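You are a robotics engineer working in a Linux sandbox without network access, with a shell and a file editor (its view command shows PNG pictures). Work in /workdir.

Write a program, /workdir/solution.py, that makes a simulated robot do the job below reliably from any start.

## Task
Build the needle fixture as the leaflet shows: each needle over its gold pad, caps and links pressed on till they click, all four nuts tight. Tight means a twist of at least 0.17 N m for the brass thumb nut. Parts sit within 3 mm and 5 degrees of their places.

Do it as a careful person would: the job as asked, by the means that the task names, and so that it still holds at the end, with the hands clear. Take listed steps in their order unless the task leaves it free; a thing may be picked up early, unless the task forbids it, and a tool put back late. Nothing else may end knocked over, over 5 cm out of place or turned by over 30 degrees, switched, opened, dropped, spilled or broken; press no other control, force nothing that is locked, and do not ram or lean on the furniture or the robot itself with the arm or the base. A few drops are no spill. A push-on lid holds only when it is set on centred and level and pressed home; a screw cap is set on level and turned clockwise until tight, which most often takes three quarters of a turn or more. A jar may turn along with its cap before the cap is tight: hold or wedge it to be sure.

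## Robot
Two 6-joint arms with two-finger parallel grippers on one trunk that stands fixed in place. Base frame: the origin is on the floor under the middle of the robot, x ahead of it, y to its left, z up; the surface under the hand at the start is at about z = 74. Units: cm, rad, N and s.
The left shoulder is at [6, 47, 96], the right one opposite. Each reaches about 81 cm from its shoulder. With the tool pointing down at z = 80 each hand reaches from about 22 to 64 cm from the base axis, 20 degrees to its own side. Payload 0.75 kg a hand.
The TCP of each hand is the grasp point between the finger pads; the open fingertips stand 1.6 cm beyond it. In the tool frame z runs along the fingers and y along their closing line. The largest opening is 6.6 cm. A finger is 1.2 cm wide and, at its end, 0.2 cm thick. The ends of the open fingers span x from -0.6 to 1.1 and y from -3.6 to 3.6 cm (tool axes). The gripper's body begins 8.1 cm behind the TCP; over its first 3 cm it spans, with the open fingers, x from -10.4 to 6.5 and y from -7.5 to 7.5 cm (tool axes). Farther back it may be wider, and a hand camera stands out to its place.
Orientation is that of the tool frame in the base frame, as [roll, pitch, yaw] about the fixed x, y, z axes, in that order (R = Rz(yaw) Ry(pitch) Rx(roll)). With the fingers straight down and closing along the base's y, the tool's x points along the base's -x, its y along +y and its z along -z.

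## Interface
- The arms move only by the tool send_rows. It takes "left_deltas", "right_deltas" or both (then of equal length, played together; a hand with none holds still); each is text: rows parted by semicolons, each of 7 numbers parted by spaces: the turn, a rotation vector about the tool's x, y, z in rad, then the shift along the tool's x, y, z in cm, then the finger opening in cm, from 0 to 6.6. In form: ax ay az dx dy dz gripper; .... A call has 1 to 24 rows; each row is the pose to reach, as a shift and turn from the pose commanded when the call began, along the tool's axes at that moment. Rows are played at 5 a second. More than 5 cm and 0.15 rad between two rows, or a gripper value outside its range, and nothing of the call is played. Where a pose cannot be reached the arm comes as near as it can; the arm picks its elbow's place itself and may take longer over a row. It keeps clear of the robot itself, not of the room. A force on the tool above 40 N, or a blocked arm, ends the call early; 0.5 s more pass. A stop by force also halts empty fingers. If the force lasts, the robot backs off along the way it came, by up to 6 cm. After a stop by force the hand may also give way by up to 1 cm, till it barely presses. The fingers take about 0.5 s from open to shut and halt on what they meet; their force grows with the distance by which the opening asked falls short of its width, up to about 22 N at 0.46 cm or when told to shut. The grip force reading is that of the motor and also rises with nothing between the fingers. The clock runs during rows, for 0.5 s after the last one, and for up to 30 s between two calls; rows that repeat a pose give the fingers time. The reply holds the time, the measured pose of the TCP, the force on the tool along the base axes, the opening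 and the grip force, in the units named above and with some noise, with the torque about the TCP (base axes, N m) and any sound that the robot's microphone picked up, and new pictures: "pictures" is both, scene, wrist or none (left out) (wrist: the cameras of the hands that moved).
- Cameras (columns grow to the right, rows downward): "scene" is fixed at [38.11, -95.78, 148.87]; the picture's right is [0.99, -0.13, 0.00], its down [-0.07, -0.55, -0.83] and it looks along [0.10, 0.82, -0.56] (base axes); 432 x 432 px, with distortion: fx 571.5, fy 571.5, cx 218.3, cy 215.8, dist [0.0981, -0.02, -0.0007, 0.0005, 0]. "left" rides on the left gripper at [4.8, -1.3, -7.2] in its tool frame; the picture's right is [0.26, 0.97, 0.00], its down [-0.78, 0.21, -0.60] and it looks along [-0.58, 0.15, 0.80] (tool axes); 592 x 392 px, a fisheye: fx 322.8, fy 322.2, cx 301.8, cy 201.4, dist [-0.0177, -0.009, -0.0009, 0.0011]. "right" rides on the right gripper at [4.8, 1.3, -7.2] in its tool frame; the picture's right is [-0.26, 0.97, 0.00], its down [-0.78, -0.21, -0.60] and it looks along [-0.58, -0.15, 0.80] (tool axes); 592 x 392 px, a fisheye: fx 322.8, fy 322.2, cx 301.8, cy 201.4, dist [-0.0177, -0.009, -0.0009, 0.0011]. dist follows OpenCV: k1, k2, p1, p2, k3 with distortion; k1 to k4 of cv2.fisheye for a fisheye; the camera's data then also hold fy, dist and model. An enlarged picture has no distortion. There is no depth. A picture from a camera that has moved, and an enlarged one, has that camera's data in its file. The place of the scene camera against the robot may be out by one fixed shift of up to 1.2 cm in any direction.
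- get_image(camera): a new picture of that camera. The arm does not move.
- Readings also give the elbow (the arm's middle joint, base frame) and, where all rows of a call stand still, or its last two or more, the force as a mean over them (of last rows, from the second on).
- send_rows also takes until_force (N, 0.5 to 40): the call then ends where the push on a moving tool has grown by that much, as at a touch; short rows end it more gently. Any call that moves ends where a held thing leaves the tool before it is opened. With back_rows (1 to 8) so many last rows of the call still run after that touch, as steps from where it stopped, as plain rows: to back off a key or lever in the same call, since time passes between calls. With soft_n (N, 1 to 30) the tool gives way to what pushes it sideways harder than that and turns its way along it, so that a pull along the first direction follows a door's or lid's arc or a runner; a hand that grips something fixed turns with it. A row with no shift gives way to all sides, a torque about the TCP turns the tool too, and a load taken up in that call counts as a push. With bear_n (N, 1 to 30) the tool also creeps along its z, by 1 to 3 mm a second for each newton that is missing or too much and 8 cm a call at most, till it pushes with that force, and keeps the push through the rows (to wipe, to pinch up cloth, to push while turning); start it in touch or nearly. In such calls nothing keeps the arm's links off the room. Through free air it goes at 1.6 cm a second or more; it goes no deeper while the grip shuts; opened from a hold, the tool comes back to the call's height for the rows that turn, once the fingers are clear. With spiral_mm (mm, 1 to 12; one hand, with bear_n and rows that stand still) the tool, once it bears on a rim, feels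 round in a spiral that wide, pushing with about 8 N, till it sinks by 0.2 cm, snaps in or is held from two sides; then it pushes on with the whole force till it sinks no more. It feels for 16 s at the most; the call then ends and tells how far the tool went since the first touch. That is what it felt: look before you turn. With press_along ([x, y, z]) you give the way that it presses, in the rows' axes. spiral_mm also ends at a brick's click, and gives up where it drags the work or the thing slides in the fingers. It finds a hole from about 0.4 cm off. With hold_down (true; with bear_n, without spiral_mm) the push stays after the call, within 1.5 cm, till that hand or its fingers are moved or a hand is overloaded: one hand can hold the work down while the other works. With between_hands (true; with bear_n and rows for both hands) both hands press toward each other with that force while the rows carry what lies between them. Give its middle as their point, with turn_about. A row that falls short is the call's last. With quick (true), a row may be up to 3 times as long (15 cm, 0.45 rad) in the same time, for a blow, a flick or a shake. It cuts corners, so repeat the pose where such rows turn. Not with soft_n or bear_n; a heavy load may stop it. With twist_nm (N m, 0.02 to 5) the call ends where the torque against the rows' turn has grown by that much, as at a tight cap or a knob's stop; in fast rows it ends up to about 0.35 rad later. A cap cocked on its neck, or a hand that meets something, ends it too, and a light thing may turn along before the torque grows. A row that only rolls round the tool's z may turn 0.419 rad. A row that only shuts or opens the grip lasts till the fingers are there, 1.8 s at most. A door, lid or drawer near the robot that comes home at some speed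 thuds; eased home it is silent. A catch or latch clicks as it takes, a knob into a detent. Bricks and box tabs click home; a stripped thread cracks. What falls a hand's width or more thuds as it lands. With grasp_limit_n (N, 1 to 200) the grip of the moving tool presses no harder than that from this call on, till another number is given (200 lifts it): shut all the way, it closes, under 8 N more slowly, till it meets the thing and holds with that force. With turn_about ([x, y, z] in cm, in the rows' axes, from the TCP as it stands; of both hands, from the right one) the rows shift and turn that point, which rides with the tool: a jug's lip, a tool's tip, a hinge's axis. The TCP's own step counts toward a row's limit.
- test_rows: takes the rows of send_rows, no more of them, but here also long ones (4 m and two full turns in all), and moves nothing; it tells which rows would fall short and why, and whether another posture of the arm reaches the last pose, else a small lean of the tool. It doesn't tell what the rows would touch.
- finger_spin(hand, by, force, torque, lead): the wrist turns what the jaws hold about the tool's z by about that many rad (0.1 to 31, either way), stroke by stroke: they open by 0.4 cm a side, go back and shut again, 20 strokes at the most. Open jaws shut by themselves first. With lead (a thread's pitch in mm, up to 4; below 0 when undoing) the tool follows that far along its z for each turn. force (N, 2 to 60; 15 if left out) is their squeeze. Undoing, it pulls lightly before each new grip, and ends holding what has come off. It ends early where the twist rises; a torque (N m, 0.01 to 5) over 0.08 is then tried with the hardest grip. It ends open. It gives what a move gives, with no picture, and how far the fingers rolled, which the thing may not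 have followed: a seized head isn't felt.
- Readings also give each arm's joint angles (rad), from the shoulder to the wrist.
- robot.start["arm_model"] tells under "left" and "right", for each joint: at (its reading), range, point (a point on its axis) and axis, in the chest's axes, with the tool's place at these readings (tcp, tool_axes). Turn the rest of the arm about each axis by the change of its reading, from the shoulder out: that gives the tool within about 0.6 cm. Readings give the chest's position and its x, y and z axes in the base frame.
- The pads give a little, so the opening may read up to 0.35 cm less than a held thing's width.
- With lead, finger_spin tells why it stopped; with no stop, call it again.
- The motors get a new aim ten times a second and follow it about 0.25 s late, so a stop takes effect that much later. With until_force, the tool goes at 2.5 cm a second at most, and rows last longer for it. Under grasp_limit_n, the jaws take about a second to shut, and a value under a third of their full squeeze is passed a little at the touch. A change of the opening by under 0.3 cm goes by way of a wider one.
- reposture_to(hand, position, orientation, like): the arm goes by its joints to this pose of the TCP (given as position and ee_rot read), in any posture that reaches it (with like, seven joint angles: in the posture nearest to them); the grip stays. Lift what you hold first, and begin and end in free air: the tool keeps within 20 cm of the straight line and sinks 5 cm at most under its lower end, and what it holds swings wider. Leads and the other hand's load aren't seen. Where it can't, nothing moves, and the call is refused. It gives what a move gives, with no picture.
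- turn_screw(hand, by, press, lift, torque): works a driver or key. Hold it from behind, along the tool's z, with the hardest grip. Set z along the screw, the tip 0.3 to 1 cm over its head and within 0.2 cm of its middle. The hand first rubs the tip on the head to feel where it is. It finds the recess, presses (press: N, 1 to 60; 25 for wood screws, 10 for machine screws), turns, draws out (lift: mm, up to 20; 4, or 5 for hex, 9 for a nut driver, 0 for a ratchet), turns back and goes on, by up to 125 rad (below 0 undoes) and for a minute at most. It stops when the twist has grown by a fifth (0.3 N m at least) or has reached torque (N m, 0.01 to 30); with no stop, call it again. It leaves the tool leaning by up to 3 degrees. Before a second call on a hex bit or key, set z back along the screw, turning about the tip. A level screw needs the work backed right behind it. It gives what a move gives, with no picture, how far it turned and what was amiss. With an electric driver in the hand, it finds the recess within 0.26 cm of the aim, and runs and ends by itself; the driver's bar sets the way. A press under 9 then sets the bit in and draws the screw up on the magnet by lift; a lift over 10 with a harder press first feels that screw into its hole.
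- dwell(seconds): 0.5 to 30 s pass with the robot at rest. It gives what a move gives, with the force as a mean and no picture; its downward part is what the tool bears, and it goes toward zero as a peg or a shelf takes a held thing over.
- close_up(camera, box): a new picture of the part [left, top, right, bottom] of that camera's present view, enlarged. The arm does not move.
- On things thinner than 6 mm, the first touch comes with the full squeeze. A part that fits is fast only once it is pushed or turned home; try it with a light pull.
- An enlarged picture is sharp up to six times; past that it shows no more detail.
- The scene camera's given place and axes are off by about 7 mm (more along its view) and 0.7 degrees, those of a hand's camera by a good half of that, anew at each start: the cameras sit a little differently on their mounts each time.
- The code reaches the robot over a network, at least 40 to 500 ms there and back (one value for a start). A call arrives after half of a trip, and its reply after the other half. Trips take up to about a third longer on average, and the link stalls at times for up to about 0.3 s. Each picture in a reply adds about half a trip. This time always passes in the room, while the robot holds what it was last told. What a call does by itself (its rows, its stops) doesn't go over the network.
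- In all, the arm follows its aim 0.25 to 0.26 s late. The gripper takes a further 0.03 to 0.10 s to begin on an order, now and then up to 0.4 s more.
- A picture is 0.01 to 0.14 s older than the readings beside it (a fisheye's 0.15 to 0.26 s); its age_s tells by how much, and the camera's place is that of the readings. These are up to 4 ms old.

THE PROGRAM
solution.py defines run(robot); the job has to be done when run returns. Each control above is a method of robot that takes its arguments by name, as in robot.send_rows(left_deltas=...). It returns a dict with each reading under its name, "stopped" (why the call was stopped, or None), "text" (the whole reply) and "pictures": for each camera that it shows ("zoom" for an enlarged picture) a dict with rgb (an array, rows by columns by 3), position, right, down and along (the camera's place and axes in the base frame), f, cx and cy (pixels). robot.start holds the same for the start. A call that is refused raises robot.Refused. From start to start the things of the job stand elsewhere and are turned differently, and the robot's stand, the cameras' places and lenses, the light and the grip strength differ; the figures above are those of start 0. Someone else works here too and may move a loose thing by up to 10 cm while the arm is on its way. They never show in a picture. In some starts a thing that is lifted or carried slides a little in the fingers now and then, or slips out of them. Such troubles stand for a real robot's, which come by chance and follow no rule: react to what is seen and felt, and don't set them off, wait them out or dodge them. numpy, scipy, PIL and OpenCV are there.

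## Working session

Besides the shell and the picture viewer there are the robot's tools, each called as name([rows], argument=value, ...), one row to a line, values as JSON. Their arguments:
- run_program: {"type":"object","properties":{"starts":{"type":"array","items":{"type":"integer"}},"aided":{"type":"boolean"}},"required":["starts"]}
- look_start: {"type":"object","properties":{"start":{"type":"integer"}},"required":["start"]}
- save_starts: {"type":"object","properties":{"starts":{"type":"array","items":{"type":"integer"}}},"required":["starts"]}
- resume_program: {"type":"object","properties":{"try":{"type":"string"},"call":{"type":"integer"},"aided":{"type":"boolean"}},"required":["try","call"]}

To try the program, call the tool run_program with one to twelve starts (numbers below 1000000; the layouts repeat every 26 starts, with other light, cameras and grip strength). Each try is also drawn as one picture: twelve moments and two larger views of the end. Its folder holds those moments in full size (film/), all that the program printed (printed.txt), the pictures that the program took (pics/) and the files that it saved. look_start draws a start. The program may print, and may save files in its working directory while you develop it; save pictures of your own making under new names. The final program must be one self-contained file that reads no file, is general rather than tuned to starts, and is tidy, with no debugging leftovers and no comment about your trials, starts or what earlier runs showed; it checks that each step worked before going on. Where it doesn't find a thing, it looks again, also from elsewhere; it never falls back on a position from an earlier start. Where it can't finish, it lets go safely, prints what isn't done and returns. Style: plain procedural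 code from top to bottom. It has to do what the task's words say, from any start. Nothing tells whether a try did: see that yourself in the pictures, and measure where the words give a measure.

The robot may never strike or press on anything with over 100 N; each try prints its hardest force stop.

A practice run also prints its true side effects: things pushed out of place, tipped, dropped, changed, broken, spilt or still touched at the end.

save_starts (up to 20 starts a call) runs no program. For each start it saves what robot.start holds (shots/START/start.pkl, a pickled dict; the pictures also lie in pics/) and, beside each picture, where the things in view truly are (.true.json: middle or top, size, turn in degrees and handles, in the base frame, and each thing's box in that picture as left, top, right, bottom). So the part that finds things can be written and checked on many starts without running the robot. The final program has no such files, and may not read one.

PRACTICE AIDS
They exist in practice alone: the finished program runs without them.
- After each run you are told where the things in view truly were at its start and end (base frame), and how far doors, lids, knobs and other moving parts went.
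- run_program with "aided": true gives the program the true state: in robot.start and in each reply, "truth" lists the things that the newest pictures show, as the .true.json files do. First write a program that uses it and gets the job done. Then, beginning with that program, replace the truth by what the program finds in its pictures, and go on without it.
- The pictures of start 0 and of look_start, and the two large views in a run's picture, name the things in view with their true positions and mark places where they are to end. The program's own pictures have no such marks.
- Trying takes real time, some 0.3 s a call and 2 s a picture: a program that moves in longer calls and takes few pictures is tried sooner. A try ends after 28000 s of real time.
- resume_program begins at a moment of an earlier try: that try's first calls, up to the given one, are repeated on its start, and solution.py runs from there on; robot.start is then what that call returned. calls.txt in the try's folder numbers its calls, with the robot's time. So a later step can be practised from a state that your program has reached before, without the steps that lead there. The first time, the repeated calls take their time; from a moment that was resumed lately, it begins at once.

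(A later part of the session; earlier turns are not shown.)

```bash
cd /workdir && cat src/40_calibrate.py src/45_start.py
```

```text
# ---------------------------------------------------------------- the base as a measure

def find_dots(view, scale=30):
    """Bright dots on the blue plate, for a view whose frame is given in the base's axes."""
    low, high = -PLATE_HALF - 1.5, PLATE_HALF + 1.5
    image, pixels = from_above(view, low, high, 0, scale)
    light = image[..., 0] * np.float32(0.6) + image[..., 1] * np.float32(0.4)
    blob = cv2.GaussianBlur(light, (0, 0), 1.5) - cv2.GaussianBlur(light, (0, 0), 3.5)
    light = cv2.GaussianBlur(light, (0, 0), 1.2)
    ring = cv2.circle(np.zeros((13, 13), np.uint8), (6, 6), 6, 1, 1)
    ground = cv2.medianBlur(image, 15).astype(int)
    dot = ((blob == cv2.dilate(blob, np.ones((5, 5)))) & (blob > 2) & (light - cv2.dilate(light, ring) > 6)
           & (ground[..., 2] > ground[..., 0] + 15) & inside(view, pixels))
    i, j = np.nonzero(dot[1:-1, 1:-1])
    i, j = i + 1, j + 1
    di = (blob[i + 1, j] - blob[i - 1, j]) / (4 * blob[i, j] - 2 * blob[i + 1, j] - 2 * blob[i - 1, j] + 1e-6)
    dj = (blob[i, j + 1] - blob[i, j - 1]) / (4 * blob[i, j] - 2 * blob[i, j + 1] - 2 * blob[i, j - 1] + 1e-6)
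    points = np.c_[low[0] + (i + di) / scale, low[1] + (j + dj) / scale, np.zeros(len(i))]
    return points, project(view, points)


def match_dots(points, slack, turns, scales):
    """The pairs of seen and printed dots that most agree on one shift."""
    best = (np.zeros(0, int), np.zeros(0, int))
    middle = points.mean(axis=0)
    for turn in turns:
        for scale in scales:
            shifts = (DOTS[None] - (scale * (points - middle) @ rot_z(turn).T + middle)[:, None])[..., :2]
            i, j = np.nonzero(np.abs(shifts).max(axis=2) < slack)
            if len(i) <= len(best[0]):
                continue
            tree = cKDTree(shifts[i, j])
            agree = tree.query_ball_point(tree.data[tree.query_ball_point(tree.data, 0.13, return_length=True).argmax()], 0.16)
            if len(agree) > len(best[0]):
                best = (i[agree], j[agree])
    return best


def sight_plate(view, plate, rough=False):
    """The camera's frame in the base's axes, measured from the dots, with its information; or None."""
    prior = T = inv(plate) @ view["frame"]
    spread = np.repeat([2.0, 0.08] if rough else [0.5, 0.01], 3)
    points, pixels = find_dots(seen_from(view, T))
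    if len(points) < 6:
        return None
    if rough:
        i, j = match_dots(points, 3.0, np.radians(np.arange(-9, 9.1, 1.5)), (0.92, 0.96, 1.0, 1.04, 1.08))
    else:
        i, j = match_dots(points, 0.7, np.radians([0, -1, 1]), (1.0,))
    for tolerance in (0.3, 0.2, 0.12, 0.08) if rough else (0.15, 0.08):
        if len(i) < 6:
            return None

        def miss(x):
            moved = T @ step_frame(x)
            error = project(seen_from(view, moved), DOTS[j]) - pixels[i]
            return error.ravel() / 0.3, frame_step(inv(prior) @ moved) / spread

        x, information = solve(miss, np.zeros(6), 30 * tolerance, rounds=5)
        T = T @ step_frame(x)
        points, pixels = find_dots(seen_from(view, T)) if rough else (points, pixels)
        if not len(points):
            return None
        gaps = np.linalg.norm(project(seen_from(view, T), DOTS)[None] - pixels[:, None], axis=2)
        size = view["f"] / np.linalg.norm(points - T[:3, 3], axis=1)
        i = np.nonzero(gaps.min(axis=1) < tolerance * size)[0]
        j = gaps.argmin(axis=1)[i]
    if len(i) < (18 if rough else 7):
        return None
    return {"frame": T, "information": information, "count": len(i), "read": view["read"], "q": view["q"]}


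def refit(bench, arm, move_plate):
    """Fits the arm's errors, and the base's place if asked, to all the arm's sights of the base."""
    plate = bench["plate"]
    sights = arm["sights"][:12] + arm["sights"][12:][-12:]
    joints = [read_joints(arm, s["read"] @ inv(arm["mount"]), s["q"]) for s in sights]
    weights = [np.linalg.cholesky(inv(inv(s["information"]) + np.diag(ARM_NOISE ** 2))).T for s in sights]
    count = len(ERROR_SPREAD)

    def placed(x):
        return plate @ flat_frame(x[count], x[count + 1], 0, x[count + 2])

    def miss(x):
        parts = []
        for sight, q, weight in zip(sights, joints, weights):
            where = placed(x) if sight["plate"] is plate else sight["plate"]
            parts.append(weight @ frame_step(inv(where @ sight["frame"]) @ true_camera(arm, q, x[:count])))
        return np.concatenate(parts), np.r_[x[:count] / ERROR_SPREAD, x[count:] / (3.0 if move_plate else 1e-4)]

    x, _ = solve(miss, np.r_[arm["errors"], 0, 0, 0], 8.0, rounds=4 if len(sights) < 5 else 2)
    arm["errors"] = x[:count]
    plate[:] = placed(x)
    arm["reach"] = upright_reach(arm, plate[:3, 3])


def find_plate(views):
    """The base's rough frame: the place and turn at which a plate covers the most blue."""
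    low, high, scale = np.array([20, -50]), np.array([85, 50]), 2
    blue = 0
    for view in views:
        image, pixels = from_above(view, low, high, PLATE_TOP, scale)
        r, g, b = image.astype(int).transpose(2, 0, 1)
        blue = blue + shown(view, pixels) * np.where((b > 1.6 * r + 10) & (b > 1.15 * g), 1.0, -0.4)
    blue = np.clip(blue, -0.4, 1).astype(np.float32)
    best = (0.3, None)
    for yaw in np.radians(np.arange(-88, 90, 4)):
        x, y = np.mgrid[-30:31, -30:31] / scale
        local = np.abs(np.stack([x, y], axis=2) @ rot_z(yaw)[:2, :2])
        within = (local < PLATE_HALF).all(axis=2)
        rim = (local < PLATE_HALF + 1.5).all(axis=2) & ~within
        score = cv2.filter2D(blue, -1, ((within * 1.0 - rim) / within.sum()).astype(np.float32))
        if score.max() > best[0]:
            i, j = np.unravel_index(score.argmax(), score.shape)
            best = (score.max(), flat_frame(low[0] + i / scale, low[1] + j / scale, PLATE_TOP, yaw))
    return best[1]


def plate_corners(plate, extra=0.0, z=0.0):
    x, y = PLATE_HALF + extra
    return apply(plate, [[x, y, z], [-x, y, z], [-x, -y, z], [x, -y, z]])


# ---------------------------------------------------------------- the fingers as a measure

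def measure_fingers(arm, view):
    """Finds the fingertips' frame against the camera from the outline of the open fingers."""
    view = dict(view, smooth=softened(view, 0.8))
    edges = []
    for side in (-1, 1):
        near, far, outer, back, front = finger_points(FINGER_OUTLINE, side, view["width"])
        edges += [line(near, far, 0.06), line(outer, (outer + back) / 2, 0.08), line(far, front, 0.12)]
    edges = np.concatenate(edges)
    nominal = inv(frame(TIP_IN_TOOL)) @ arm["mount"]
    dark = cv2.GaussianBlur(np.log(view["smooth"].mean(axis=2) + 10), (0, 0), 3.0)
    centres = np.array([finger_points([[0, 0.3, -1.0]], np.sign(e[1]), view["width"])[0] for e in edges])

    def contrast(shift):
        own = seen_from(view, shifted(nominal, shift))
        pixels = project(own, edges[:, :3])
        along = project(own, edges[:, :3] + 0.01 * edges[:, 3:]) - pixels
        across = along[:, ::-1] * [-1, 1] / np.linalg.norm(along, axis=1, keepdims=True)
        across *= np.sign(((pixels - project(own, centres)) * across).sum(axis=1))[:, None]
        sides = sample(dark, np.array([pixels + 5 * across, pixels - 5 * across]))
        return np.clip(sides[0] - sides[1], -0.7, 0.7).mean()

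    grid = np.mgrid[-1.2:1.3:0.2, -1.0:1.1:0.2, -1.5:1.6:0.25].reshape(3, -1).T
    T = shifted(nominal, max(grid, key=contrast))
    for reach in (14, 8, 4, 2):
        pixels, across, found = find_edges(seen_from(view, T), edges, reach)

        def miss(x):
            moved = step_frame(x) @ T
            error = ((project(seen_from(view, moved), edges[found, :3]) - pixels[found]) * across[found]).sum(axis=1)
            off = np.r_[moved[:3, 3] - nominal[:3, 3], rot_vector(moved[:3, :3] @ nominal[:3, :3].T)]
            return error, off / np.repeat([0.6, 0.005], 3)

        x, _ = solve(miss, np.zeros(6), reach / 4)
        share = (np.abs(miss(x)[0]) < 1.0).sum() / len(edges)
        T = step_frame(x) @ T
    if share > 0.6:
        arm["tip"] = inv(T)
    return share > 0.6


# ---------------------------------------------------------------- getting about

def heading_to(arm, point):
    offset = np.asarray(point)[:2] - arm["points"][1, :2]
    return np.arctan2(offset[1], offset[0])


def reach_to(arm, point):
    return np.linalg.norm(np.asarray(point)[:2] - arm["points"][1, :2])


def viewpoint(arm, target, distance, ahead, lean=0.0, turn=0.0, roll=0.0):
    """The fingertips' frame from which the camera sees target so far off, at an angle ahead of the fingers."""
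    hand = hand_frame((0, 0, 0), heading_to(arm, target) + turn, lean) @ frame(R=rot([roll, 0, 0]))
    camera = inv(arm["tip"])[:3, 3]
    way = np.array([-np.sin(ahead), -camera[1] / 10, np.cos(ahead)])
    return shifted(hand, target - hand[:3, :3] @ (camera + distance * way))


def straight_path(arm, q, tip):
    """Joint angles along the straight line from where q puts the fingertips to the frame tip."""
    start, path = true_tip(arm, q), []
    step = frame_step(inv(start) @ tip)
    count = int(max(np.linalg.norm(step[:3]) / 2.5, np.linalg.norm(step[3:]) / 0.2)) + 1
    for t in np.linspace(0, 1, count + 1)[1:]:
        q = joints_for(arm, blend(start, tip, t), q)
        if margin_of(arm, q) < -0.25:
            raise RuntimeError("out of the %s arm's reach" % arm["side"])
        path.append(q)
    return path


def glide(robot, arm, tip, stride=2.5, grip=None):
    follow(robot, arm, straight_path(arm, arm["q"], tip), stride, grip)


def lifted(tip):
    return raised(tip, max(0.0, CARRY - tip[2, 3]))


def move_over(robot, arm, tip, grip=None):
    """Goes up, across and down to tip."""
    path = straight_path(arm, arm["q"], lifted(true_tip(arm)))
    if arm["adrift"]:
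        follow(robot, arm, path)
        take_command(robot, arm, arm["q"])
        path = [arm["q"]]
    ends = [path[-1], joints_for(arm, lifted(tip))]
    if ends[1] is None:
        raise RuntimeError("out of the %s arm's reach" % arm["side"])
    for t in np.linspace(0, 1, int(np.abs(ends[1] - ends[0]).max() / 0.5) + 2)[1:-1]:
        q = ends[0] + t * (ends[1] - ends[0])
        higher = joints_for(arm, lifted(true_tip(arm, q)), q)
        path.append(higher if margin_of(arm, higher) > 0 else q)
    follow(robot, arm, path + [ends[1]] + straight_path(arm, ends[1], tip), 4.0, grip)


def home_of(arm):
    place = np.array([28, 38 * arm["sign"], 98])
    return hand_frame(place, heading_to(arm, place))


def send_home(robot, arms):
    for arm in arms:
        if np.linalg.norm((true_tip(arm) - home_of(arm))[:3, 3]) > 5:
            move_over(robot, arm, home_of(arm))
            arm["adrift"] = True


def call_on(robot, bench, arm):
    """Gets the other arm out of this one's way."""
    send_home(robot, [other for other in bench["arms"] if other is not arm])
    return arm


def nearest_arm(bench, point):
    return min(bench["arms"], key=lambda arm: reach_to(arm, point))


def view_from(robot, arm, target, distance, ahead, lean=0.0, turn=0.0, roll=0.0):
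    """Takes the camera to a viewpoint, leaning further if it is out of reach."""
    for more in np.radians([0, 8, 16, 24, 32, 40, 48]):
        tip = viewpoint(arm, target, distance, ahead, lean + more, turn, roll)
        tip = lifted(tip)
        if margin_of(arm, joints_for(arm, tip)) > 0.02:
            move_over(robot, arm, tip, OPEN)
            return True
    return False


# ---------------------------------------------------------------- finding the base, and each arm's errors

def start_view(robot, arm):
    picture = robot.start["pictures"][arm["side"]]
    return new_view(picture, arm, picture_frame(picture))


def add_sight(bench, arm, view, rough=False):
    sight = sight_plate(view, bench["plate"], rough)
    if sight is not None:
        arm["sights"].append(dict(sight, plate=bench["plate"]))
    return sight


def locate_base(robot, bench, arm, guess):
    """Finds the base near guess by its colour and then by its dots."""
    for distance, lean, turn in ((36, 0.0, 0.0), (32, 0.3, -0.4), (40, 0.2, 0.4)):
        if not view_from(robot, arm, guess, distance, 0.55, lean, turn):
            continue
        plate = find_plate([look(robot, arm)])
        if plate is None:
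            continue
        guess = plate[:3, 3]
        view = look(robot, arm, plate_corners(plate))
        for turn in np.radians([0, 15, -15, 180, 90, -90]):
            sight = sight_plate(view, plate @ frame(R=rot_z(turn)), rough=True)
            if sight is not None:
                seen = view["frame"] @ inv(sight["frame"])
                bench["plate"] = flat_frame(seen[0, 3], seen[1, 3], PLATE_TOP, yaw_of(seen))
                arm["sights"].append(dict(sight, plate=bench["plate"]))
                refit(bench, arm, True)
                return True
    return False


def calibrate(robot, bench, arm, move_plate, count):
    """Looks at the base from several sides and fits the arm's errors to what is seen; gives the views that counted."""
    views = []
    for pose in CALIBRATION_VIEWS:
        if len(views) < count and view_from(robot, arm, bench["plate"][:3, 3], *pose):
            view = look(robot, arm, plate_corners(bench["plate"], -1.0))
            if add_sight(bench, arm, view, rough=len(arm["sights"]) < 3) or add_sight(bench, arm, view, rough=True):
                views.append(view)
                refit(bench, arm, move_plate)
    return views


def look_down(robot, arm, target, turn=0.0):
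    """A wide picture of the table round target, or None if the arm can't get over it."""
    target = np.r_[target[:2], TABLE]
    if not view_from(robot, arm, target, 34, 0.33, 0.0, turn):
        return None
    return dict(look(robot, arm, [target], least=140), target=target)
```

```bash
cd /workdir && cat src/50_shapes.py
```

```text
# ---------------------------------------------------------------- shapes

def circle(x, y, z, radius):
    angle = np.linspace(0, 2 * np.pi, int(np.clip(radius * 40, 4, 48)), endpoint=False)
    return np.c_[x + radius * np.cos(angle), y + radius * np.sin(angle), z + 0 * angle,
                 -np.sin(angle), np.cos(angle), 0 * angle]


def rectangle(x, y, z, half_x, half_y):
    corners = [(x + i * half_x, y + j * half_y, z) for i, j in ((1, 1), (-1, 1), (-1, -1), (1, -1), (1, 1))]
    return np.concatenate([line(a, b, 0.25, 0.1) for a, b in zip(corners, corners[1:])])


@cache
def outline(mark):
    return circle(*mark) if len(mark) == 4 else rectangle(*mark)


def solid_edges(solid, eye):
    x, y, bottom, top, *size = solid
    if len(size) == 1:
        toward = np.arctan2(eye[1] - y, eye[0] - x)
        spread = np.arccos(min(1.0, size[0] / (np.hypot(eye[0] - x, eye[1] - y) + 1e-9)))
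        posts = [(x + size[0] * np.cos(a), y + size[0] * np.sin(a)) for a in (toward + spread, toward - spread)]
    else:
        posts = [(x + i * size[0], y + j * size[1]) for i in (-1, 1) for j in (-1, 1)]
    side_on = np.hypot(eye[0] - x, eye[1] - y) / np.linalg.norm(eye - [x, y, top])
    edges = [line((*post, bottom), (*post, top), 0.15 / side_on, 0.1) for post in posts if (top - bottom) * side_on > 0.3]
    return np.concatenate(edges + [outline((x, y, z, *size)) for z in (top, bottom)])


def hidden(points, eye, solids, grow=-0.02):
    """Which points lie behind or in one of the solids, seen from eye."""
    way = eye - points
    way[np.abs(way) < 1e-9] = 1e-9
    out = np.zeros(len(points), bool)
    for x, y, bottom, top, *size in solids:
        at = points - [x, y, (bottom + top) / 2]
        half = np.array([size[0], size[-1], (top - bottom) / 2]) + grow
        ends = np.array([(-half - at) / way, (half - at) / way])
        enter, leave = ends.min(axis=0).max(axis=1), ends.max(axis=0).min(axis=1)
        if len(size) == 1:
            a, b = (way[:, :2] ** 2).sum(axis=1), (way[:, :2] * at[:, :2]).sum(axis=1)
            root = np.sqrt(np.maximum(b * b - a * ((at[:, :2] ** 2).sum(axis=1) - half[0] ** 2), 0))
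            enter, leave = np.maximum(enter, (-b - root) / a), np.minimum(leave, (-b + root) / a)
        out |= np.maximum(enter, 0) < leave
    return out


def edges_from(shape, pose, eye):
    """Points with directions on those edges of a shape at pose that can be seen from eye."""
    eye = apply(inv(pose), eye)
    edges = np.concatenate([solid_edges(solid, eye) for solid in shape["solids"]]
                           + [outline(mark) for mark in shape["marks"]])
    edges = edges[~hidden(edges[:, :3], eye, shape["solids"])]
    return np.c_[apply(pose, edges[:, :3]), edges[:, 3:] @ pose[:3, :3].T]


@cache
def filling(solid, share, spacing):
    """Points that fill the inner share of a solid."""
    x, y, bottom, top, *size = solid
    half = np.array([size[0], size[-1], (top - bottom) / 2]) * share
    points = np.stack(np.meshgrid(*[np.linspace(-h, h, int(2 * h / spacing) + 2) for h in half]), axis=3).reshape(-1, 3)
    if len(size) == 1:
        points[:, :2] *= np.minimum(1, half[0] / (np.linalg.norm(points[:, :2], axis=1, keepdims=True) + 1e-9))
    return points + [x, y, (bottom + top) / 2]


def body_of(shape, spacing=0.4):
    return np.concatenate([filling(solid, 1.0, spacing) for solid in shape["solids"]])


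def core_of(shape):
    """Points that show in the shape's own colour from any side."""
    bulky = [solid for solid in shape["solids"] if solid[-1] > 0.25]
    return np.concatenate([filling(solid, 0.7, 1.0) for solid in bulky])


def middle_of(shape):
    body = body_of(shape, 20.0)
    return (body.min(axis=0) + body.max(axis=0)) / 2


def radius_of(shape):
    return np.linalg.norm(body_of(shape) - middle_of(shape), axis=1).max()


def run_on(shape, pose, edges):
    """The shape's lengthwise edges drawn on past its ends, where none should show."""
    axis, ends = pose[:3, 0], body_of(shape)[:, 0]
    long = edges[np.abs(edges[:, 3:] @ axis) > 0.999]
    moved = np.concatenate([long + np.r_[way * 0.4 * np.ptp(ends) * axis, 0, 0, 0] for way in (-1, 1)])
    along = (moved[:, :3] - pose[:3, 3]) @ axis
    return moved[((along < ends.min() - 0.3) | (along > ends.max() + 0.3)) & (shape["period"] > 0)]


def resting(shape, rest):
    """The shape's pose as it lies on or over the table, its middle over the origin."""
    T = frame(R=rot([0, rest[1], 0]) @ rot([rest[0], 0, 0]))
    middle = apply(T, middle_of(shape))
    return shifted(T, [-middle[0], -middle[1], TABLE + rest[2] - apply(T, body_of(shape))[:, 2].min()])


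# ---------------------------------------------------------------- a shape's place in pictures

def likeness(image, colour):
    """From 1 where the picture has that colour to 0 where it clearly has not.

    Black is judged against what is round it, and any colour may be paler where the picture is overexposed.
    """
    red, green, blue = np.log(image.astype(np.float32) + 10).transpose(2, 0, 1)
    bright = np.maximum(np.maximum(red, green), blue)
    if colour == "black":
        bright -= max(0.0, np.percentile(bright, 70) - 5.0)
    values, paler = (red - green, blue - green, bright), np.interp(bright, [5.4, 5.53], [1.0, 0.4])
    off = sum(np.abs(np.clip(value, np.minimum(low, low * paler), np.maximum(high, high * paler)) - value)
              for value, (low, high) in zip(values, COLOURS[colour]))
    return np.clip(1 - off / 0.12, 0, 1)


def edge_field(image):
    """Each pixel's edge as a vector at twice its angle, of a length that saturates at 1."""
    level = np.sqrt(cv2.GaussianBlur(image.astype(np.float32), (0, 0), 0.6) + 20)
    du, dv = cv2.Sobel(level, -1, 1, 0), cv2.Sobel(level, -1, 0, 1)
    field = np.dstack([(du * du - dv * dv).sum(axis=2), 2 * (du * dv).sum(axis=2)])
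    strength = np.linalg.norm(field, axis=2, keepdims=True)
    return field / (strength + (1.0 + 2.0 * np.sqrt(np.percentile(strength, 30))) ** 2)


def doubled(directions):
    """What edge_field shows along lines that run in these directions."""
    angle = 2 * np.arctan2(directions[:, 1], directions[:, 0])
    return -np.c_[np.cos(angle), np.sin(angle)]


def balanced(expected):
    """Weights that add up to 1 and keep edges of one direction from outvoting the rest."""
    weights = np.exp(6 * (expected @ expected.T - 1)).sum(axis=1) ** -0.7
    return weights / weights.sum()


def evidence(view, colour):
    """Edges and colour in one picture, blank where fingers are."""
    layers = np.dstack([edge_field(view["rgb"]), likeness(view["rgb"], colour) - 0.5])
    return (layers * (view["clear"] > 0.008)[..., None]).astype(np.float32)


def spot(view, shape, rest, centre, radius):
    """Likely poses of a shape that rests so, within radius of centre, each with a score."""
    pose = resting(shape, rest)
    edges = edges_from(shape, pose, np.array([0.01, 0.01, 1000.0]))
    blanks = run_on(shape, pose, edges)
    scale = np.clip(32 / radius_of(shape), 5, 8)
    half = int(radius_of(shape) * scale) + 2
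    low = np.asarray(centre)[:2] - radius - half / scale
    _, pixels = from_above(view, low, low + 2 * (radius + half / scale), np.median(edges[:, 2]), scale)
    shrink = np.median(np.linalg.norm(np.diff(pixels[::8], axis=1), axis=2))
    flat = {"rgb": sample(softened(view, 0.4 * shrink), pixels), "clear": sample(view["clear"], pixels)}
    layers = cv2.GaussianBlur(evidence(flat, shape["colour"]), (0, 0), 0.7)
    rows, columns = np.nonzero(layers[half:-half, half:-half, 2] > 0.2)
    if len(rows) < 12:
        return []
    first = np.maximum([rows.min() - half, columns.min() - half], 0)
    layers = layers[first[0]:rows.max() + 3 * half, first[1]:columns.max() + 3 * half]
    size = [fft.next_fast_len(n, real=True) for n in layers.shape[:2]]
    spectrum = fft.rfft2(layers.transpose(2, 0, 1), size)
    period = shape["period"] if rest[0] % np.pi == 0 and rest[1] % np.pi == 0 else 2 * np.pi
    score = np.zeros(np.subtract(layers.shape[:2], 2 * half), np.float32)
    turn = score.copy()
    core, weights = apply(pose, core_of(shape)), balanced(doubled(edges[:, 3:]))
    for yaw in np.linspace(0, period, int(period * radius_of(shape) * scale / 2.2) + 1, endpoint=False):
        R, kernel = rot_z(yaw), np.zeros((2 * half + 1, 2 * half + 1, 3), np.float32)
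        expected = np.c_[doubled((edges[:, 3:] @ R.T)[:, 1::-1]), np.zeros(len(edges))]
        for points, values in ((edges[:, :3], expected * weights[:, None]), (core, np.array([0, 0, 0.3 / len(core)]))):
            i, j = half - np.round((points @ R.T)[:, :2] * scale).astype(int).T
            np.add.at(kernel, (i, j), values)
        match = fft.irfft2((spectrum * fft.rfft2(kernel.transpose(2, 0, 1), size)).sum(axis=0), size)
        match = match[2 * half:len(layers), 2 * half:layers.shape[1]]
        turn[match > score] = yaw
        score = np.maximum(score, match)
    found = []
    for i, j in np.argwhere((score == cv2.dilate(score, np.ones((7, 7)))) & (score > 0.38)):
        R = rot_z(turn[i, j])
        spots = ((blanks[:, :3] @ R.T)[:, :2] * scale + [i + half, j + half])[:, ::-1]
        found.append((score[i, j] - running_on(layers, spots, (blanks[:, 3:] @ R.T)[:, 1::-1]),
                      flat_frame(*(low + (first + [i, j] + half) / scale), 0, turn[i, j]) @ pose))
    return found


def running_on(layers, pixels, directions):
    """The penalty for edges of the shape's colour that show along these blank lines."""
    if not len(pixels):
        return 0.0
    seen = sample(layers, pixels[None])[0]
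    coloured = np.clip(0.25 + 2.5 * (seen[:, 2] > -0.2).mean(), 0, 1)
    return 0.5 * coloured * max(0.0, (seen[:, :2] * doubled(directions)).sum(axis=1).mean())


def pixel_motion(view, points, centre):
    """Pixels of points, and how they move with a shift and a turn about centre."""
    pixels = project(view, points)
    by_shift = np.stack([project(view, points + 1e-3 * e) - pixels for e in np.eye(3)], axis=2) / 1e-3
    return pixels, np.concatenate([by_shift, np.cross((points - centre)[:, None], by_shift)], axis=2)


def nudged(pose, centre, step):
    R = rot(step[3:])
    return frame(centre + R @ (pose[:3, 3] - centre) + step[:3], R @ pose[:3, :3])


def agreement(cut, layers, shape, pose, steps):
    """How well edges and colour agree with the shape at each of some steps away from pose."""
    centre = apply(pose, middle_of(shape))
    edges = edges_from(shape, pose, cut["frame"][:3, 3])
    pixels, motion = pixel_motion(cut, np.r_[edges[:, :3], apply(pose, core_of(shape))], centre)
    count = len(edges)
    expected = doubled((motion[:count, :, :3] @ edges[:, 3:, None])[..., 0])
    seen = sample(layers, pixels + (steps @ motion.reshape(-1, 6).T).reshape(len(steps), -1, 2))
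    clear = shown(cut, pixels, 0.008)
    weights = balanced(expected)
    return ((seen[:, :count, :2] * expected).sum(axis=2) @ weights / max(clear[:count] @ weights, cut["least"]),
            seen[:, count:, 2].sum(axis=1) / max(clear[count:].sum(), 0.4 * (len(pixels) - count)) + 0.5)


def hunt(cuts, shape, pose, spread, blurs=(3.0, 3.0, 2.0, 1.2, 1.2, 0.6), count=250):
    """A random search that closes in on the pose that agrees best; spread may be a matrix."""
    root = np.diag(spread) if np.ndim(spread) == 1 else spread
    for blur in blurs:
        steps = RANDOM.normal(size=(count, len(root))) @ root
        steps[0] = 0
        score = 0
        for cut in cuts:
            if blur not in cut:
                cut[blur] = cv2.GaussianBlur(cut["layers"], (0, 0), blur)
            edges, colour = agreement(cut, cut[blur], shape, pose, steps)
            score = score + edges + 0.25 * colour
        best = steps[np.argsort(-score)[:count // 14]]
        step = best[:count // 40].mean(axis=0)
        pose = nudged(pose, apply(pose, middle_of(shape)), step)
        root = np.linalg.qr(np.r_[(best - step) / np.sqrt(len(best)), 0.3 * root], mode="r")
    return pose


def fit(cuts, shape, pose, prior, spread, reaches=(5, 3, 2, 2)):
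    """Lays the shape's edges on those of the pictures, within spread of the pose prior; spread may be a matrix."""
    middle, root = middle_of(shape), np.diag(spread) if np.ndim(spread) == 1 else spread
    for reach in reaches:
        centre = apply(pose, middle)
        off = np.r_[centre - apply(prior, middle), rot_vector(pose[:3, :3] @ prior[:3, :3].T)] @ np.linalg.pinv(root)
        rows, gaps = [], []
        for cut in cuts:
            edges = edges_from(shape, pose, cut["frame"][:3, 3])
            found_at, across, found = find_edges(cut, edges, reach)
            pixels, motion = pixel_motion(cut, edges[:, :3], centre)
            found &= shown(cut, pixels, 0.008)
            rows.append((across[:, None] @ motion)[found, 0] @ root.T)
            gaps.append(((found_at - pixels) * across).sum(axis=1)[found])
        rows, gaps, step = np.concatenate(rows), np.concatenate(gaps), np.zeros(len(root))
        for _ in range(4):
            weight = 2.0 / np.sqrt((1 + ((gaps - rows @ step) / (reach / 4)) ** 2) * (1 + len(gaps) / len(cuts)))
            step = np.linalg.lstsq(np.r_[rows * weight[:, None], np.eye(len(root))], np.r_[gaps * weight, -off], rcond=None)[0]
        pose = nudged(pose, centre, step @ root)
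    return pose


def cuts_around(views, shape, pose, extra, scale):
    cuts = [cut_out(view, apply(pose, middle_of(shape)), radius_of(shape) + extra, scale) for view in views]
    return [dict(cut, layers=evidence(cut, shape["colour"])) for cut in cuts]


def rate(cuts, shape, pose):
    """The share of the shape's edges, and of its colour, that the pictures show."""
    return np.mean([agreement(cut, cut["layers"], shape, pose, np.zeros((1, 6))) for cut in cuts], axis=0)[:, 0]


def merit_of(views, kind, pose):
    """How sure it is that a part lies at pose: its edges and colour show, end where it ends, and it is borne."""
    shape = SHAPES[kind]
    cuts = cuts_around(views, shape, pose, 0.8 * radius_of(shape), np.clip(100 / radius_of(shape), 18, 30))
    shares = np.array([rate([cut], shape, pose) for cut in cuts])
    merit = shares[:, 0].mean() - 0.8 * max(0.0, 0.5 - shares[:, 1].max())
    for cut in cuts:
        blanks = run_on(shape, pose, edges_from(shape, pose, cut["frame"][:3, 3]))
        pixels = project(cut, blanks[:, :3])
        merit -= running_on(cut["layers"], pixels, project(cut, blanks[:, :3] + 0.01 * blanks[:, 3:]) - pixels) / len(cuts)
    lowest = apply(pose, body_of(shape))[:, 2].min() - TABLE
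    steep = abs(pose[2, 0]) - 0.72 if "arm" in kind else 0.0
    return merit - 0.2 * max(0.0, -0.5 - lowest, lowest - 5.5, 5 * steep)


def rolled(pose, angle):
    """A needle arm's pose turned about its bar."""
    return pose @ frame((0, 0, 0.44), rot([angle, 0, 0])) @ frame((0, 0, -0.44))


def wrong_way_up(view, shape, pose):
    """Whether the view shows a needle on an arm's upper face, or none on its lower face."""
    root = shape["solids"][2][0]
    way = apply(inv(pose), view["frame"][:3, 3]) - [root, 0, 0.44]
    x, y = np.mgrid[-1.3:0.11:0.05, -0.12:0.13:0.04].reshape(2, -1)
    pixels = project(view, apply(pose, np.c_[root + x, y, np.full(x.size, 0.44 + 0.42 * np.sign(way[2]))]))
    if abs(way[2]) < 0.7 * np.linalg.norm(way) or not shown(view, pixels).all():
        return False
    level = np.log(sample(softened(view, 0.04 * view["f"] / np.linalg.norm(way)), pixels[None])[0] + 10.0)
    blotch = np.percentile(np.abs(level - np.median(level, axis=0)).max(axis=1)[x > -0.15], 70)
    note("    blotch %.2f up %.2f" % (blotch, way[2] / np.linalg.norm(way)))  #D
    return blotch > 0.2 if way[2] > 0 else blotch < 0.1


def best_of(cuts, shape, poses):
    return max(poses, key=lambda pose: rate(cuts, shape, pose) @ [1, 0.3])


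def make_out(views, kind, guesses, slack, depth=0.0, tilt=0.0):
    """The pose of a part that agrees best with the views, from some guesses."""
    shape = SHAPES[kind]
    scale = np.clip(75 / radius_of(shape), 14, 28)
    cuts = cuts_around(views, shape, guesses[0], 2.5 * slack + depth + 1.0, scale)
    turn = 0.08 if shape["period"] or lean_of(guesses[0]) > 0.3 else 0.0
    search = np.array([slack, slack, depth, tilt, tilt, turn])
    rough = best_of(cuts, shape, [hunt(cuts, shape, guess, search) for guess in guesses])
    cuts = cuts_around(views, shape, rough, 0.4, 1.6 * scale)
    return fit(cuts, shape, rough, guesses[0], search * [10, 10, 2, 2, 2, 5] + [0, 0, 0.07, 0.003, 0.003, 0])


def make_out_arm(views, kind, guess, rolls):
    """The same for a needle arm, which may lie at any height and slant and on any side."""
    shape = SHAPES[kind]
    middle = apply(guess, middle_of(shape))
    back = (views[0]["frame"][:3, 3] - middle) / (views[0]["frame"][2, 3] - middle[2])
    cuts = cuts_around(views, shape, guess, 3.0, 11)
    search = np.r_[np.diag([0.3, 0.3, 0.1, 0.2, 0.2, 0.08]), [np.r_[0.5 * back, 0, 0, 0]]]
    flipped = nudged(guess, middle, np.array([0, 0, 0, 0, 0, np.pi]))
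    starts = [shifted(pose, height * back) for pose in (guess, flipped) for height in (0.0, 1.0)]
    rough = best_of(cuts, shape, [hunt(cuts, shape, start, search) for start in starts])
    cuts = cuts_around(views, shape, rough, 2.0, 22)
    starts = [rolled(rough, angle) for angle in np.linspace(0, 2 * np.pi, rolls, endpoint=False)]
    starts += [shifted(rolled(guess, angle), height * back) for height in (-0.5, 0.0, 0.5)
               for angle in np.linspace(0, 2 * np.pi, min(rolls, 2), endpoint=False)]
    poses = []
    for start in starts:
        search = np.r_[np.diag([0.12, 0.12, 0.05, 0.03, 0.03, 0.02]), [np.r_[0.15 * back, 0, 0, 0]],
                       [np.r_[0, 0, 0, 0.25 * start[:3, 0]]]]
        pose = hunt(cuts, shape, start, search, (3.0, 2.0, 1.2, 0.6))
        poses.append(fit(cuts, shape, pose, pose, np.array([1, 1, 1, 0.3, 0.3, 0.3])))
    doubts = [0.08 * sum(wrong_way_up(cut, shape, pose) for cut in cuts) - 0.02 * pose[2, 2] for pose in poses]
    return poses[np.argmax([rate(cuts, shape, pose) @ [1, 0.3] for pose in poses] - np.array(doubts))]
```

```bash
cd /workdir && cat src/55_map.py src/57_stock.py
```

```text
# ---------------------------------------------------------------- a map of the table

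def map_points(z, step=1):
    x, y = np.mgrid[0:MAP_SIZE[0]:step, 0:MAP_SIZE[1]:step] * CELL + MAP_LOW[:, None, None]
    return np.dstack([x, y, np.full(x.shape, z)])


def cells_of(points):
    cells = np.clip(np.round((points[..., :2] - MAP_LOW) / CELL).astype(int), 0, np.subtract(MAP_SIZE, 1))
    return cells[..., 0], cells[..., 1]


def widened(layer, distance):
    size = 2 * int(round(distance / CELL)) + 1
    return cv2.dilate(layer.astype(np.float32), cv2.getStructuringElement(cv2.MORPH_ELLIPSE, (size, size)))


def table_colour(views, plate):
    """The table's colour for one camera, taken from round the base."""
    corners = plate_corners(plate, 3.0, TABLE - PLATE_TOP)
    ring = np.concatenate([line(a, b, 0.5)[:, :3] for a, b in zip(corners, np.roll(corners, 1, axis=0))])
    colours = []
    for view in views:
        pixels = project(view, ring)
        colours.append(sample(view["rgb"], pixels[None])[0][shown(view, pixels)])
    colours = np.log(np.concatenate(colours) + 10.0)
    grey = np.ptp(colours, axis=1) < 0.2
    colours = colours[grey] if grey.sum() > 20 else colours
    return np.median(colours[colours[:, 1] >= np.percentile(colours[:, 1], 40)], axis=0)


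def bare_table(view, colour):
    """The pixels that show the table: wide, smooth stretches of its colour."""
    level = np.log(softened(view, 0.7 + view["f"] / 900) + 10) - colour
    slope = np.hypot(cv2.Sobel(level, -1, 1, 0), cv2.Sobel(level, -1, 0, 1)).max(axis=2) / 8 * view["f"] / 34
    bare = (np.ptp(level, axis=2) < 0.1) & (np.abs(level[..., 1] + 0.05) < 0.42) & (slope < 0.35) & (view["clear"] > 0.015)
    _, labels, stats, _ = cv2.connectedComponentsWithStats(bare.astype(np.uint8), connectivity=4)
    return (bare & (stats[labels, cv2.CC_STAT_AREA] > (0.2 * view["f"]) ** 2)).astype(np.uint8)


def note_heights(bench, view, colour):
    """Strikes from the map whatever the view looks through on its way to the bare table; gives the bare pixels."""
    bare = bare_table(view, colour)
    for level, z in zip(bench["solid"], LEVELS):
        points = map_points(TABLE + z, 2)[level]
        if len(points):
            pixels = np.clip(project(view, points), 0, np.subtract(bare.shape[::-1], 1)).astype(int)
            level[level] = bare[pixels[:, 1], pixels[:, 0]] == 0
    return bare


def note_table(bench, view, colour):
    """The same for a view from above, which also tells where the table is free."""
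    pixels = project(view, map_points(TABLE).reshape(-1, 3)).reshape(MAP_SIZE + (2,))
    bench["free"] |= sample(note_heights(bench, view, colour), pixels) > 0


def heights(things):
    """How high some shapes, each at its pose, stand over each cell of the table."""
    layer = np.zeros(MAP_SIZE, np.float32)
    for shape, pose in things:
        points = apply(pose, body_of(shape, 0.18))
        np.maximum.at(layer, cells_of(points), np.maximum(points[:, 2] - TABLE, 0.05))
    return layer


def shapes_of(parts):
    return [(SHAPES[part["kind"]], part["pose"]) for part in parts]


def on_base(bench, plate):
    """The base and what is fitted to it, were it at plate."""
    return [(BASE, plate)] + [(SHAPES[part["kind"]], plate @ part["goal"]) for part in bench["fitted"]]


def note_clutter(bench):
    """Notes where things that are no part of the job stand, and how high they may be."""
    bench["free"] |= widened(heights(on_base(bench, bench["plate"]) + shapes_of(bench["parts"])) > 0, 1.2) > 0
    _, labels, stats, _ = cv2.connectedComponentsWithStats((~bench["free"]).astype(np.uint8))
    bench["free"] |= stats[labels, cv2.CC_STAT_AREA] < 1.5 / CELL ** 2
    top = cv2.resize(np.cumprod(bench["solid"], axis=0).sum(axis=0).astype(np.float32), MAP_SIZE[::-1])
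    bench["front edge"] = np.argmax(bench["free"].sum(axis=1) > 30 / CELL) + int(1.5 / CELL)
    top[:bench["front edge"]] = 0
    bench["clutter"] = top * ~bench["free"]


def obstacles(things, clutter):
    """Height maps of what the hand must not touch, should keep off, had better keep off, and might touch."""
    layer = heights(things)
    layer[:int((OWN_STAND - MAP_LOW[0]) / CELL)] = 10
    layers = np.dstack([layer, widened(layer, 0.5), widened(layer, 1.2), cv2.GaussianBlur(widened(clutter, 0.5), (0, 0), 2)])
    return np.where(layers > 0, layers, [-0.4, -1, -1, -1]).astype(np.float32)


# ---------------------------------------------------------------- the loose parts

def place_of(part):
    return apply(part["pose"], middle_of(SHAPES[part["kind"]]))


def box_round(centre, radius):
    return np.asarray(centre) + radius * np.r_[np.eye(3), -np.eye(3)]


def look_at(robot, arm, part, extra):
    return look(robot, arm, box_round(place_of(part), radius_of(SHAPES[part["kind"]]) + extra))


def over_plate(plate, points, extra=0.0):
    return (np.abs(apply(inv(plate), points)[..., :2]) < PLATE_HALF + extra).all(axis=-1)


def others_than(bench, part):
    return [other for other in bench["parts"] if other is not part]


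def lacking(bench, kind):
    return sum(part["kind"] == kind for part in bench["parts"] + bench["fitted"]) < SHAPES[kind]["count"]


def taken(bench, kind, pose):
    """Whether a known part fills the room of one at pose, or has its ring where an arm's would be; arms lie on wide parts."""
    known = [(part["kind"], part["pose"]) for part in bench["parts"]]
    known += [(part["kind"], bench["plate"] @ part["goal"]) for part in bench["fitted"]]
    core = apply(pose, core_of(SHAPES[kind]))
    for other, T in known:
        if ("arm" in kind and other in WIDE) or ("arm" in other and kind in WIDE):
            continue
        if "arm" in kind and np.linalg.norm((T - pose)[:2, 3]) < 1.2:
            return True
        if (cKDTree(apply(T, body_of(SHAPES[other]))).query(core)[0] < 0.4).mean() > 0.4:
            return True
    return False


def views_of(views, centre, radius):
    """The views that show most of a ball, the nearest to straight above it first."""
    def fault(view):
        way = view["frame"][:3, 3] - centre
        return 3 * (1 - shown(view, project(view, box_round(centre, radius))).mean()) - way[2] / np.linalg.norm(way)
    return [view for view in sorted(views, key=fault) if fault(view) < 0.2]


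def hemmed_in(bench, kind, pose):
    """The doubt about a part with no bare table round it; only the needle arms have a rack to lie on."""
    if "arm" in kind:
        return 0.0
    around = circle(0, 0, 0, radius_of(SHAPES[kind]) + 1.0)[:, :3] + apply(pose, middle_of(SHAPES[kind]))
    return 0.6 * max(0.0, 0.45 - (bench["free"][cells_of(around)] | over_plate(bench["plate"], around)).mean())


def examine(bench, views, kind, guess, rolls):
    """A part fitted to the views near guess, with its merit."""
    if "arm" in kind:
        pose = make_out_arm(views, kind, guess, rolls)
        merits = [merit_of([view], kind, pose) for view in views]
        return {"kind": kind, "pose": pose, "merit": 0.65 * max(merits) + 0.35 * min(merits) - 0.08 * (len(views) == 1)}
    depth = 0.8 if over_plate(bench["plate"], apply(guess, middle_of(SHAPES[kind]))) else 0.05
    groups = [views] if depth > 0.5 else [[view] for view in views]
    poses = [make_out(group, kind, [guess], 0.3, depth, depth / 10) for group in groups]
    merits = [merit_of(group, kind, pose) for group, pose in zip(groups, poses)]
    pose = poses[np.argmax(merits)]
    return {"kind": kind, "pose": pose, "merit": 0.7 * max(merits) + 0.3 * min(merits) - hemmed_in(bench, kind, pose)}


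def inspect(robot, bench, part):
    """The part as two close views show it, in whichever way it rests."""
    kind, centre = part["kind"], place_of(part)
    arm, views = call_on(robot, bench, nearest_arm(bench, centre)), []
    for lean, roll in ((0.0, 0.3), (0.35, -0.35), (0.2, 0.0)):
        if len(views) < 2 and view_from(robot, arm, centre, 23, 0.3, lean, 0.0, roll):
            views.append(look_at(robot, arm, part, 2.0))
    if not views:
        return part
    finds = [examine(bench, views, kind, part["pose"], 4)]
    if finds[0]["merit"] < SURE and "arm" not in kind:
        for rest in SHAPES[kind]["rests"]:
            spots = sorted(spot(views[0], SHAPES[kind], rest, centre, 1.5), key=lambda item: -item[0])
            finds += [examine(bench, views, kind, pose, 4) for _, pose in spots[:1]]
    return max(finds, key=lambda find: find["merit"])


def candidates(bench, views, kind, rest, anywhere):
    """The best places for a part that rests so, each fitted to its view and to one more."""
    shape, finds, tried = SHAPES[kind], [], []
    spots = [(score - hemmed_in(bench, kind, pose), pose, view) for view in views
             for score, pose in spot(view, shape, rest, view["target"], 11)]
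    for score, pose, view in sorted(spots, key=lambda item: -item[0]):
        centre = apply(pose, middle_of(shape))
        enough = sum(find["merit"] > SURE + 0.1 for find in finds) >= shape["count"]
        if enough or score < 0.4 or len(tried) >= shape["count"] + (9 if anywhere else 4):
            break
        if (all(np.linalg.norm((centre - other)[:2]) > 0.3 * radius_of(shape) + 0.7 for other in tried)
                and (anywhere or not over_plate(bench["plate"], centre, -1.0)) and not taken(bench, kind, pose)):
            tried.append(centre)
            second = views_of([other for other in views if other is not view], centre, 0.8 * radius_of(shape))[:1]
            finds.append(examine(bench, [view] + second, kind, pose, 1 if lean_of(pose) < 1 else 2))
    return finds


def take_stock(robot, bench, views, kind, anywhere, least):
    """Adds the parts of a kind that the views show, trying the likeliest rest first and looking closer when in doubt."""
    finds, looks = [], 0
    for rest in SHAPES[kind]["rests"] + [None]:
        if rest and lacking(bench, kind):
            finds = sorted(finds + candidates(bench, views, kind, rest, anywhere), key=lambda find: -find["merit"])
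        while finds and finds[0]["merit"] > (LIKELY if rest else 0.38) and lacking(bench, kind) and looks < 6:
            find = finds.pop(0)
            before = find  #D
            if not taken(bench, kind, find["pose"]) and (find["merit"] < SURE or "arm" in kind):
                find, looks = inspect(robot, bench, find), looks + 1
                note("inspect %s %.2f -> %.2f" % (kind, before["merit"], find["merit"]), place_of(find).round(1), "lean %.0f" % np.degrees(lean_of(find["pose"])))  #D
            if find["merit"] > least and not taken(bench, kind, find["pose"]):
                bench["parts"].append(find)


def survey(robot, bench, targets, kinds, turn=0.0, anywhere=False, least=FOUND):
    """Looks down on each target, maps the table there and looks for what is lacking of these kinds."""
    TAG[0] = "survey"  #D
    views = []
    for target in targets:
        arm = call_on(robot, bench, nearest_arm(bench, target))
        view = look_down(robot, arm, target, turn)
        if view is not None:
            note_table(bench, view, arm["table"])
            note_heights(bench, look(robot, arm), arm["table"])
            views.append(view)
    TAG[0] = "inspect"  #D
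    for kind in kinds:
        take_stock(robot, bench, views, kind, anywhere, least)
    note_clutter(bench)


def search(robot, bench, kind):
    """Looks for a lacking part where it was last seen, round that place, and all over the table; at last a faint one will do."""
    everywhere = apply(bench["first plate"], np.c_[SURVEY, np.zeros(len(SURVEY))])
    rounds = [(everywhere, 0.4, FOUND), (everywhere + [4, -5, 0], -0.4, FAINT)]
    if kind in bench["last seen"]:
        last = bench["last seen"][kind]
        rounds = [(last + [[0, -4, 0], [0, 4, 0]], 0.0, FOUND),
                  (last + [[8, 8, 0], [8, -8, 0], [-8, -8, 0], [-8, 8, 0]], 0.5, FOUND)] + rounds
    known = len(bench["parts"])
    for targets, turn, least in rounds:
        if len(bench["parts"]) == known:
            note("search", kind, len(targets))  #D
            survey(robot, bench, targets, [kind], turn, True, least)
    return len(bench["parts"]) > known


def lose(bench, part):
    """Strikes off a part that isn't where it was thought to be, so that it is looked for next."""
    bench["parts"] = others_than(bench, part)
    bench["last seen"][part["kind"]] = place_of(part)
    bench["lost"].append(part["kind"])


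def lying_on(bench, part):
    """A part that lies on this one, or None."""
    mine = heights(shapes_of([part]))
    for other in others_than(bench, part):
        if "arm" in other["kind"] and place_of(other)[2] > place_of(part)[2]:
            if ((heights(shapes_of([other])) > 0) & (mine > 0)).sum() > 3:
                return other
    return None
```

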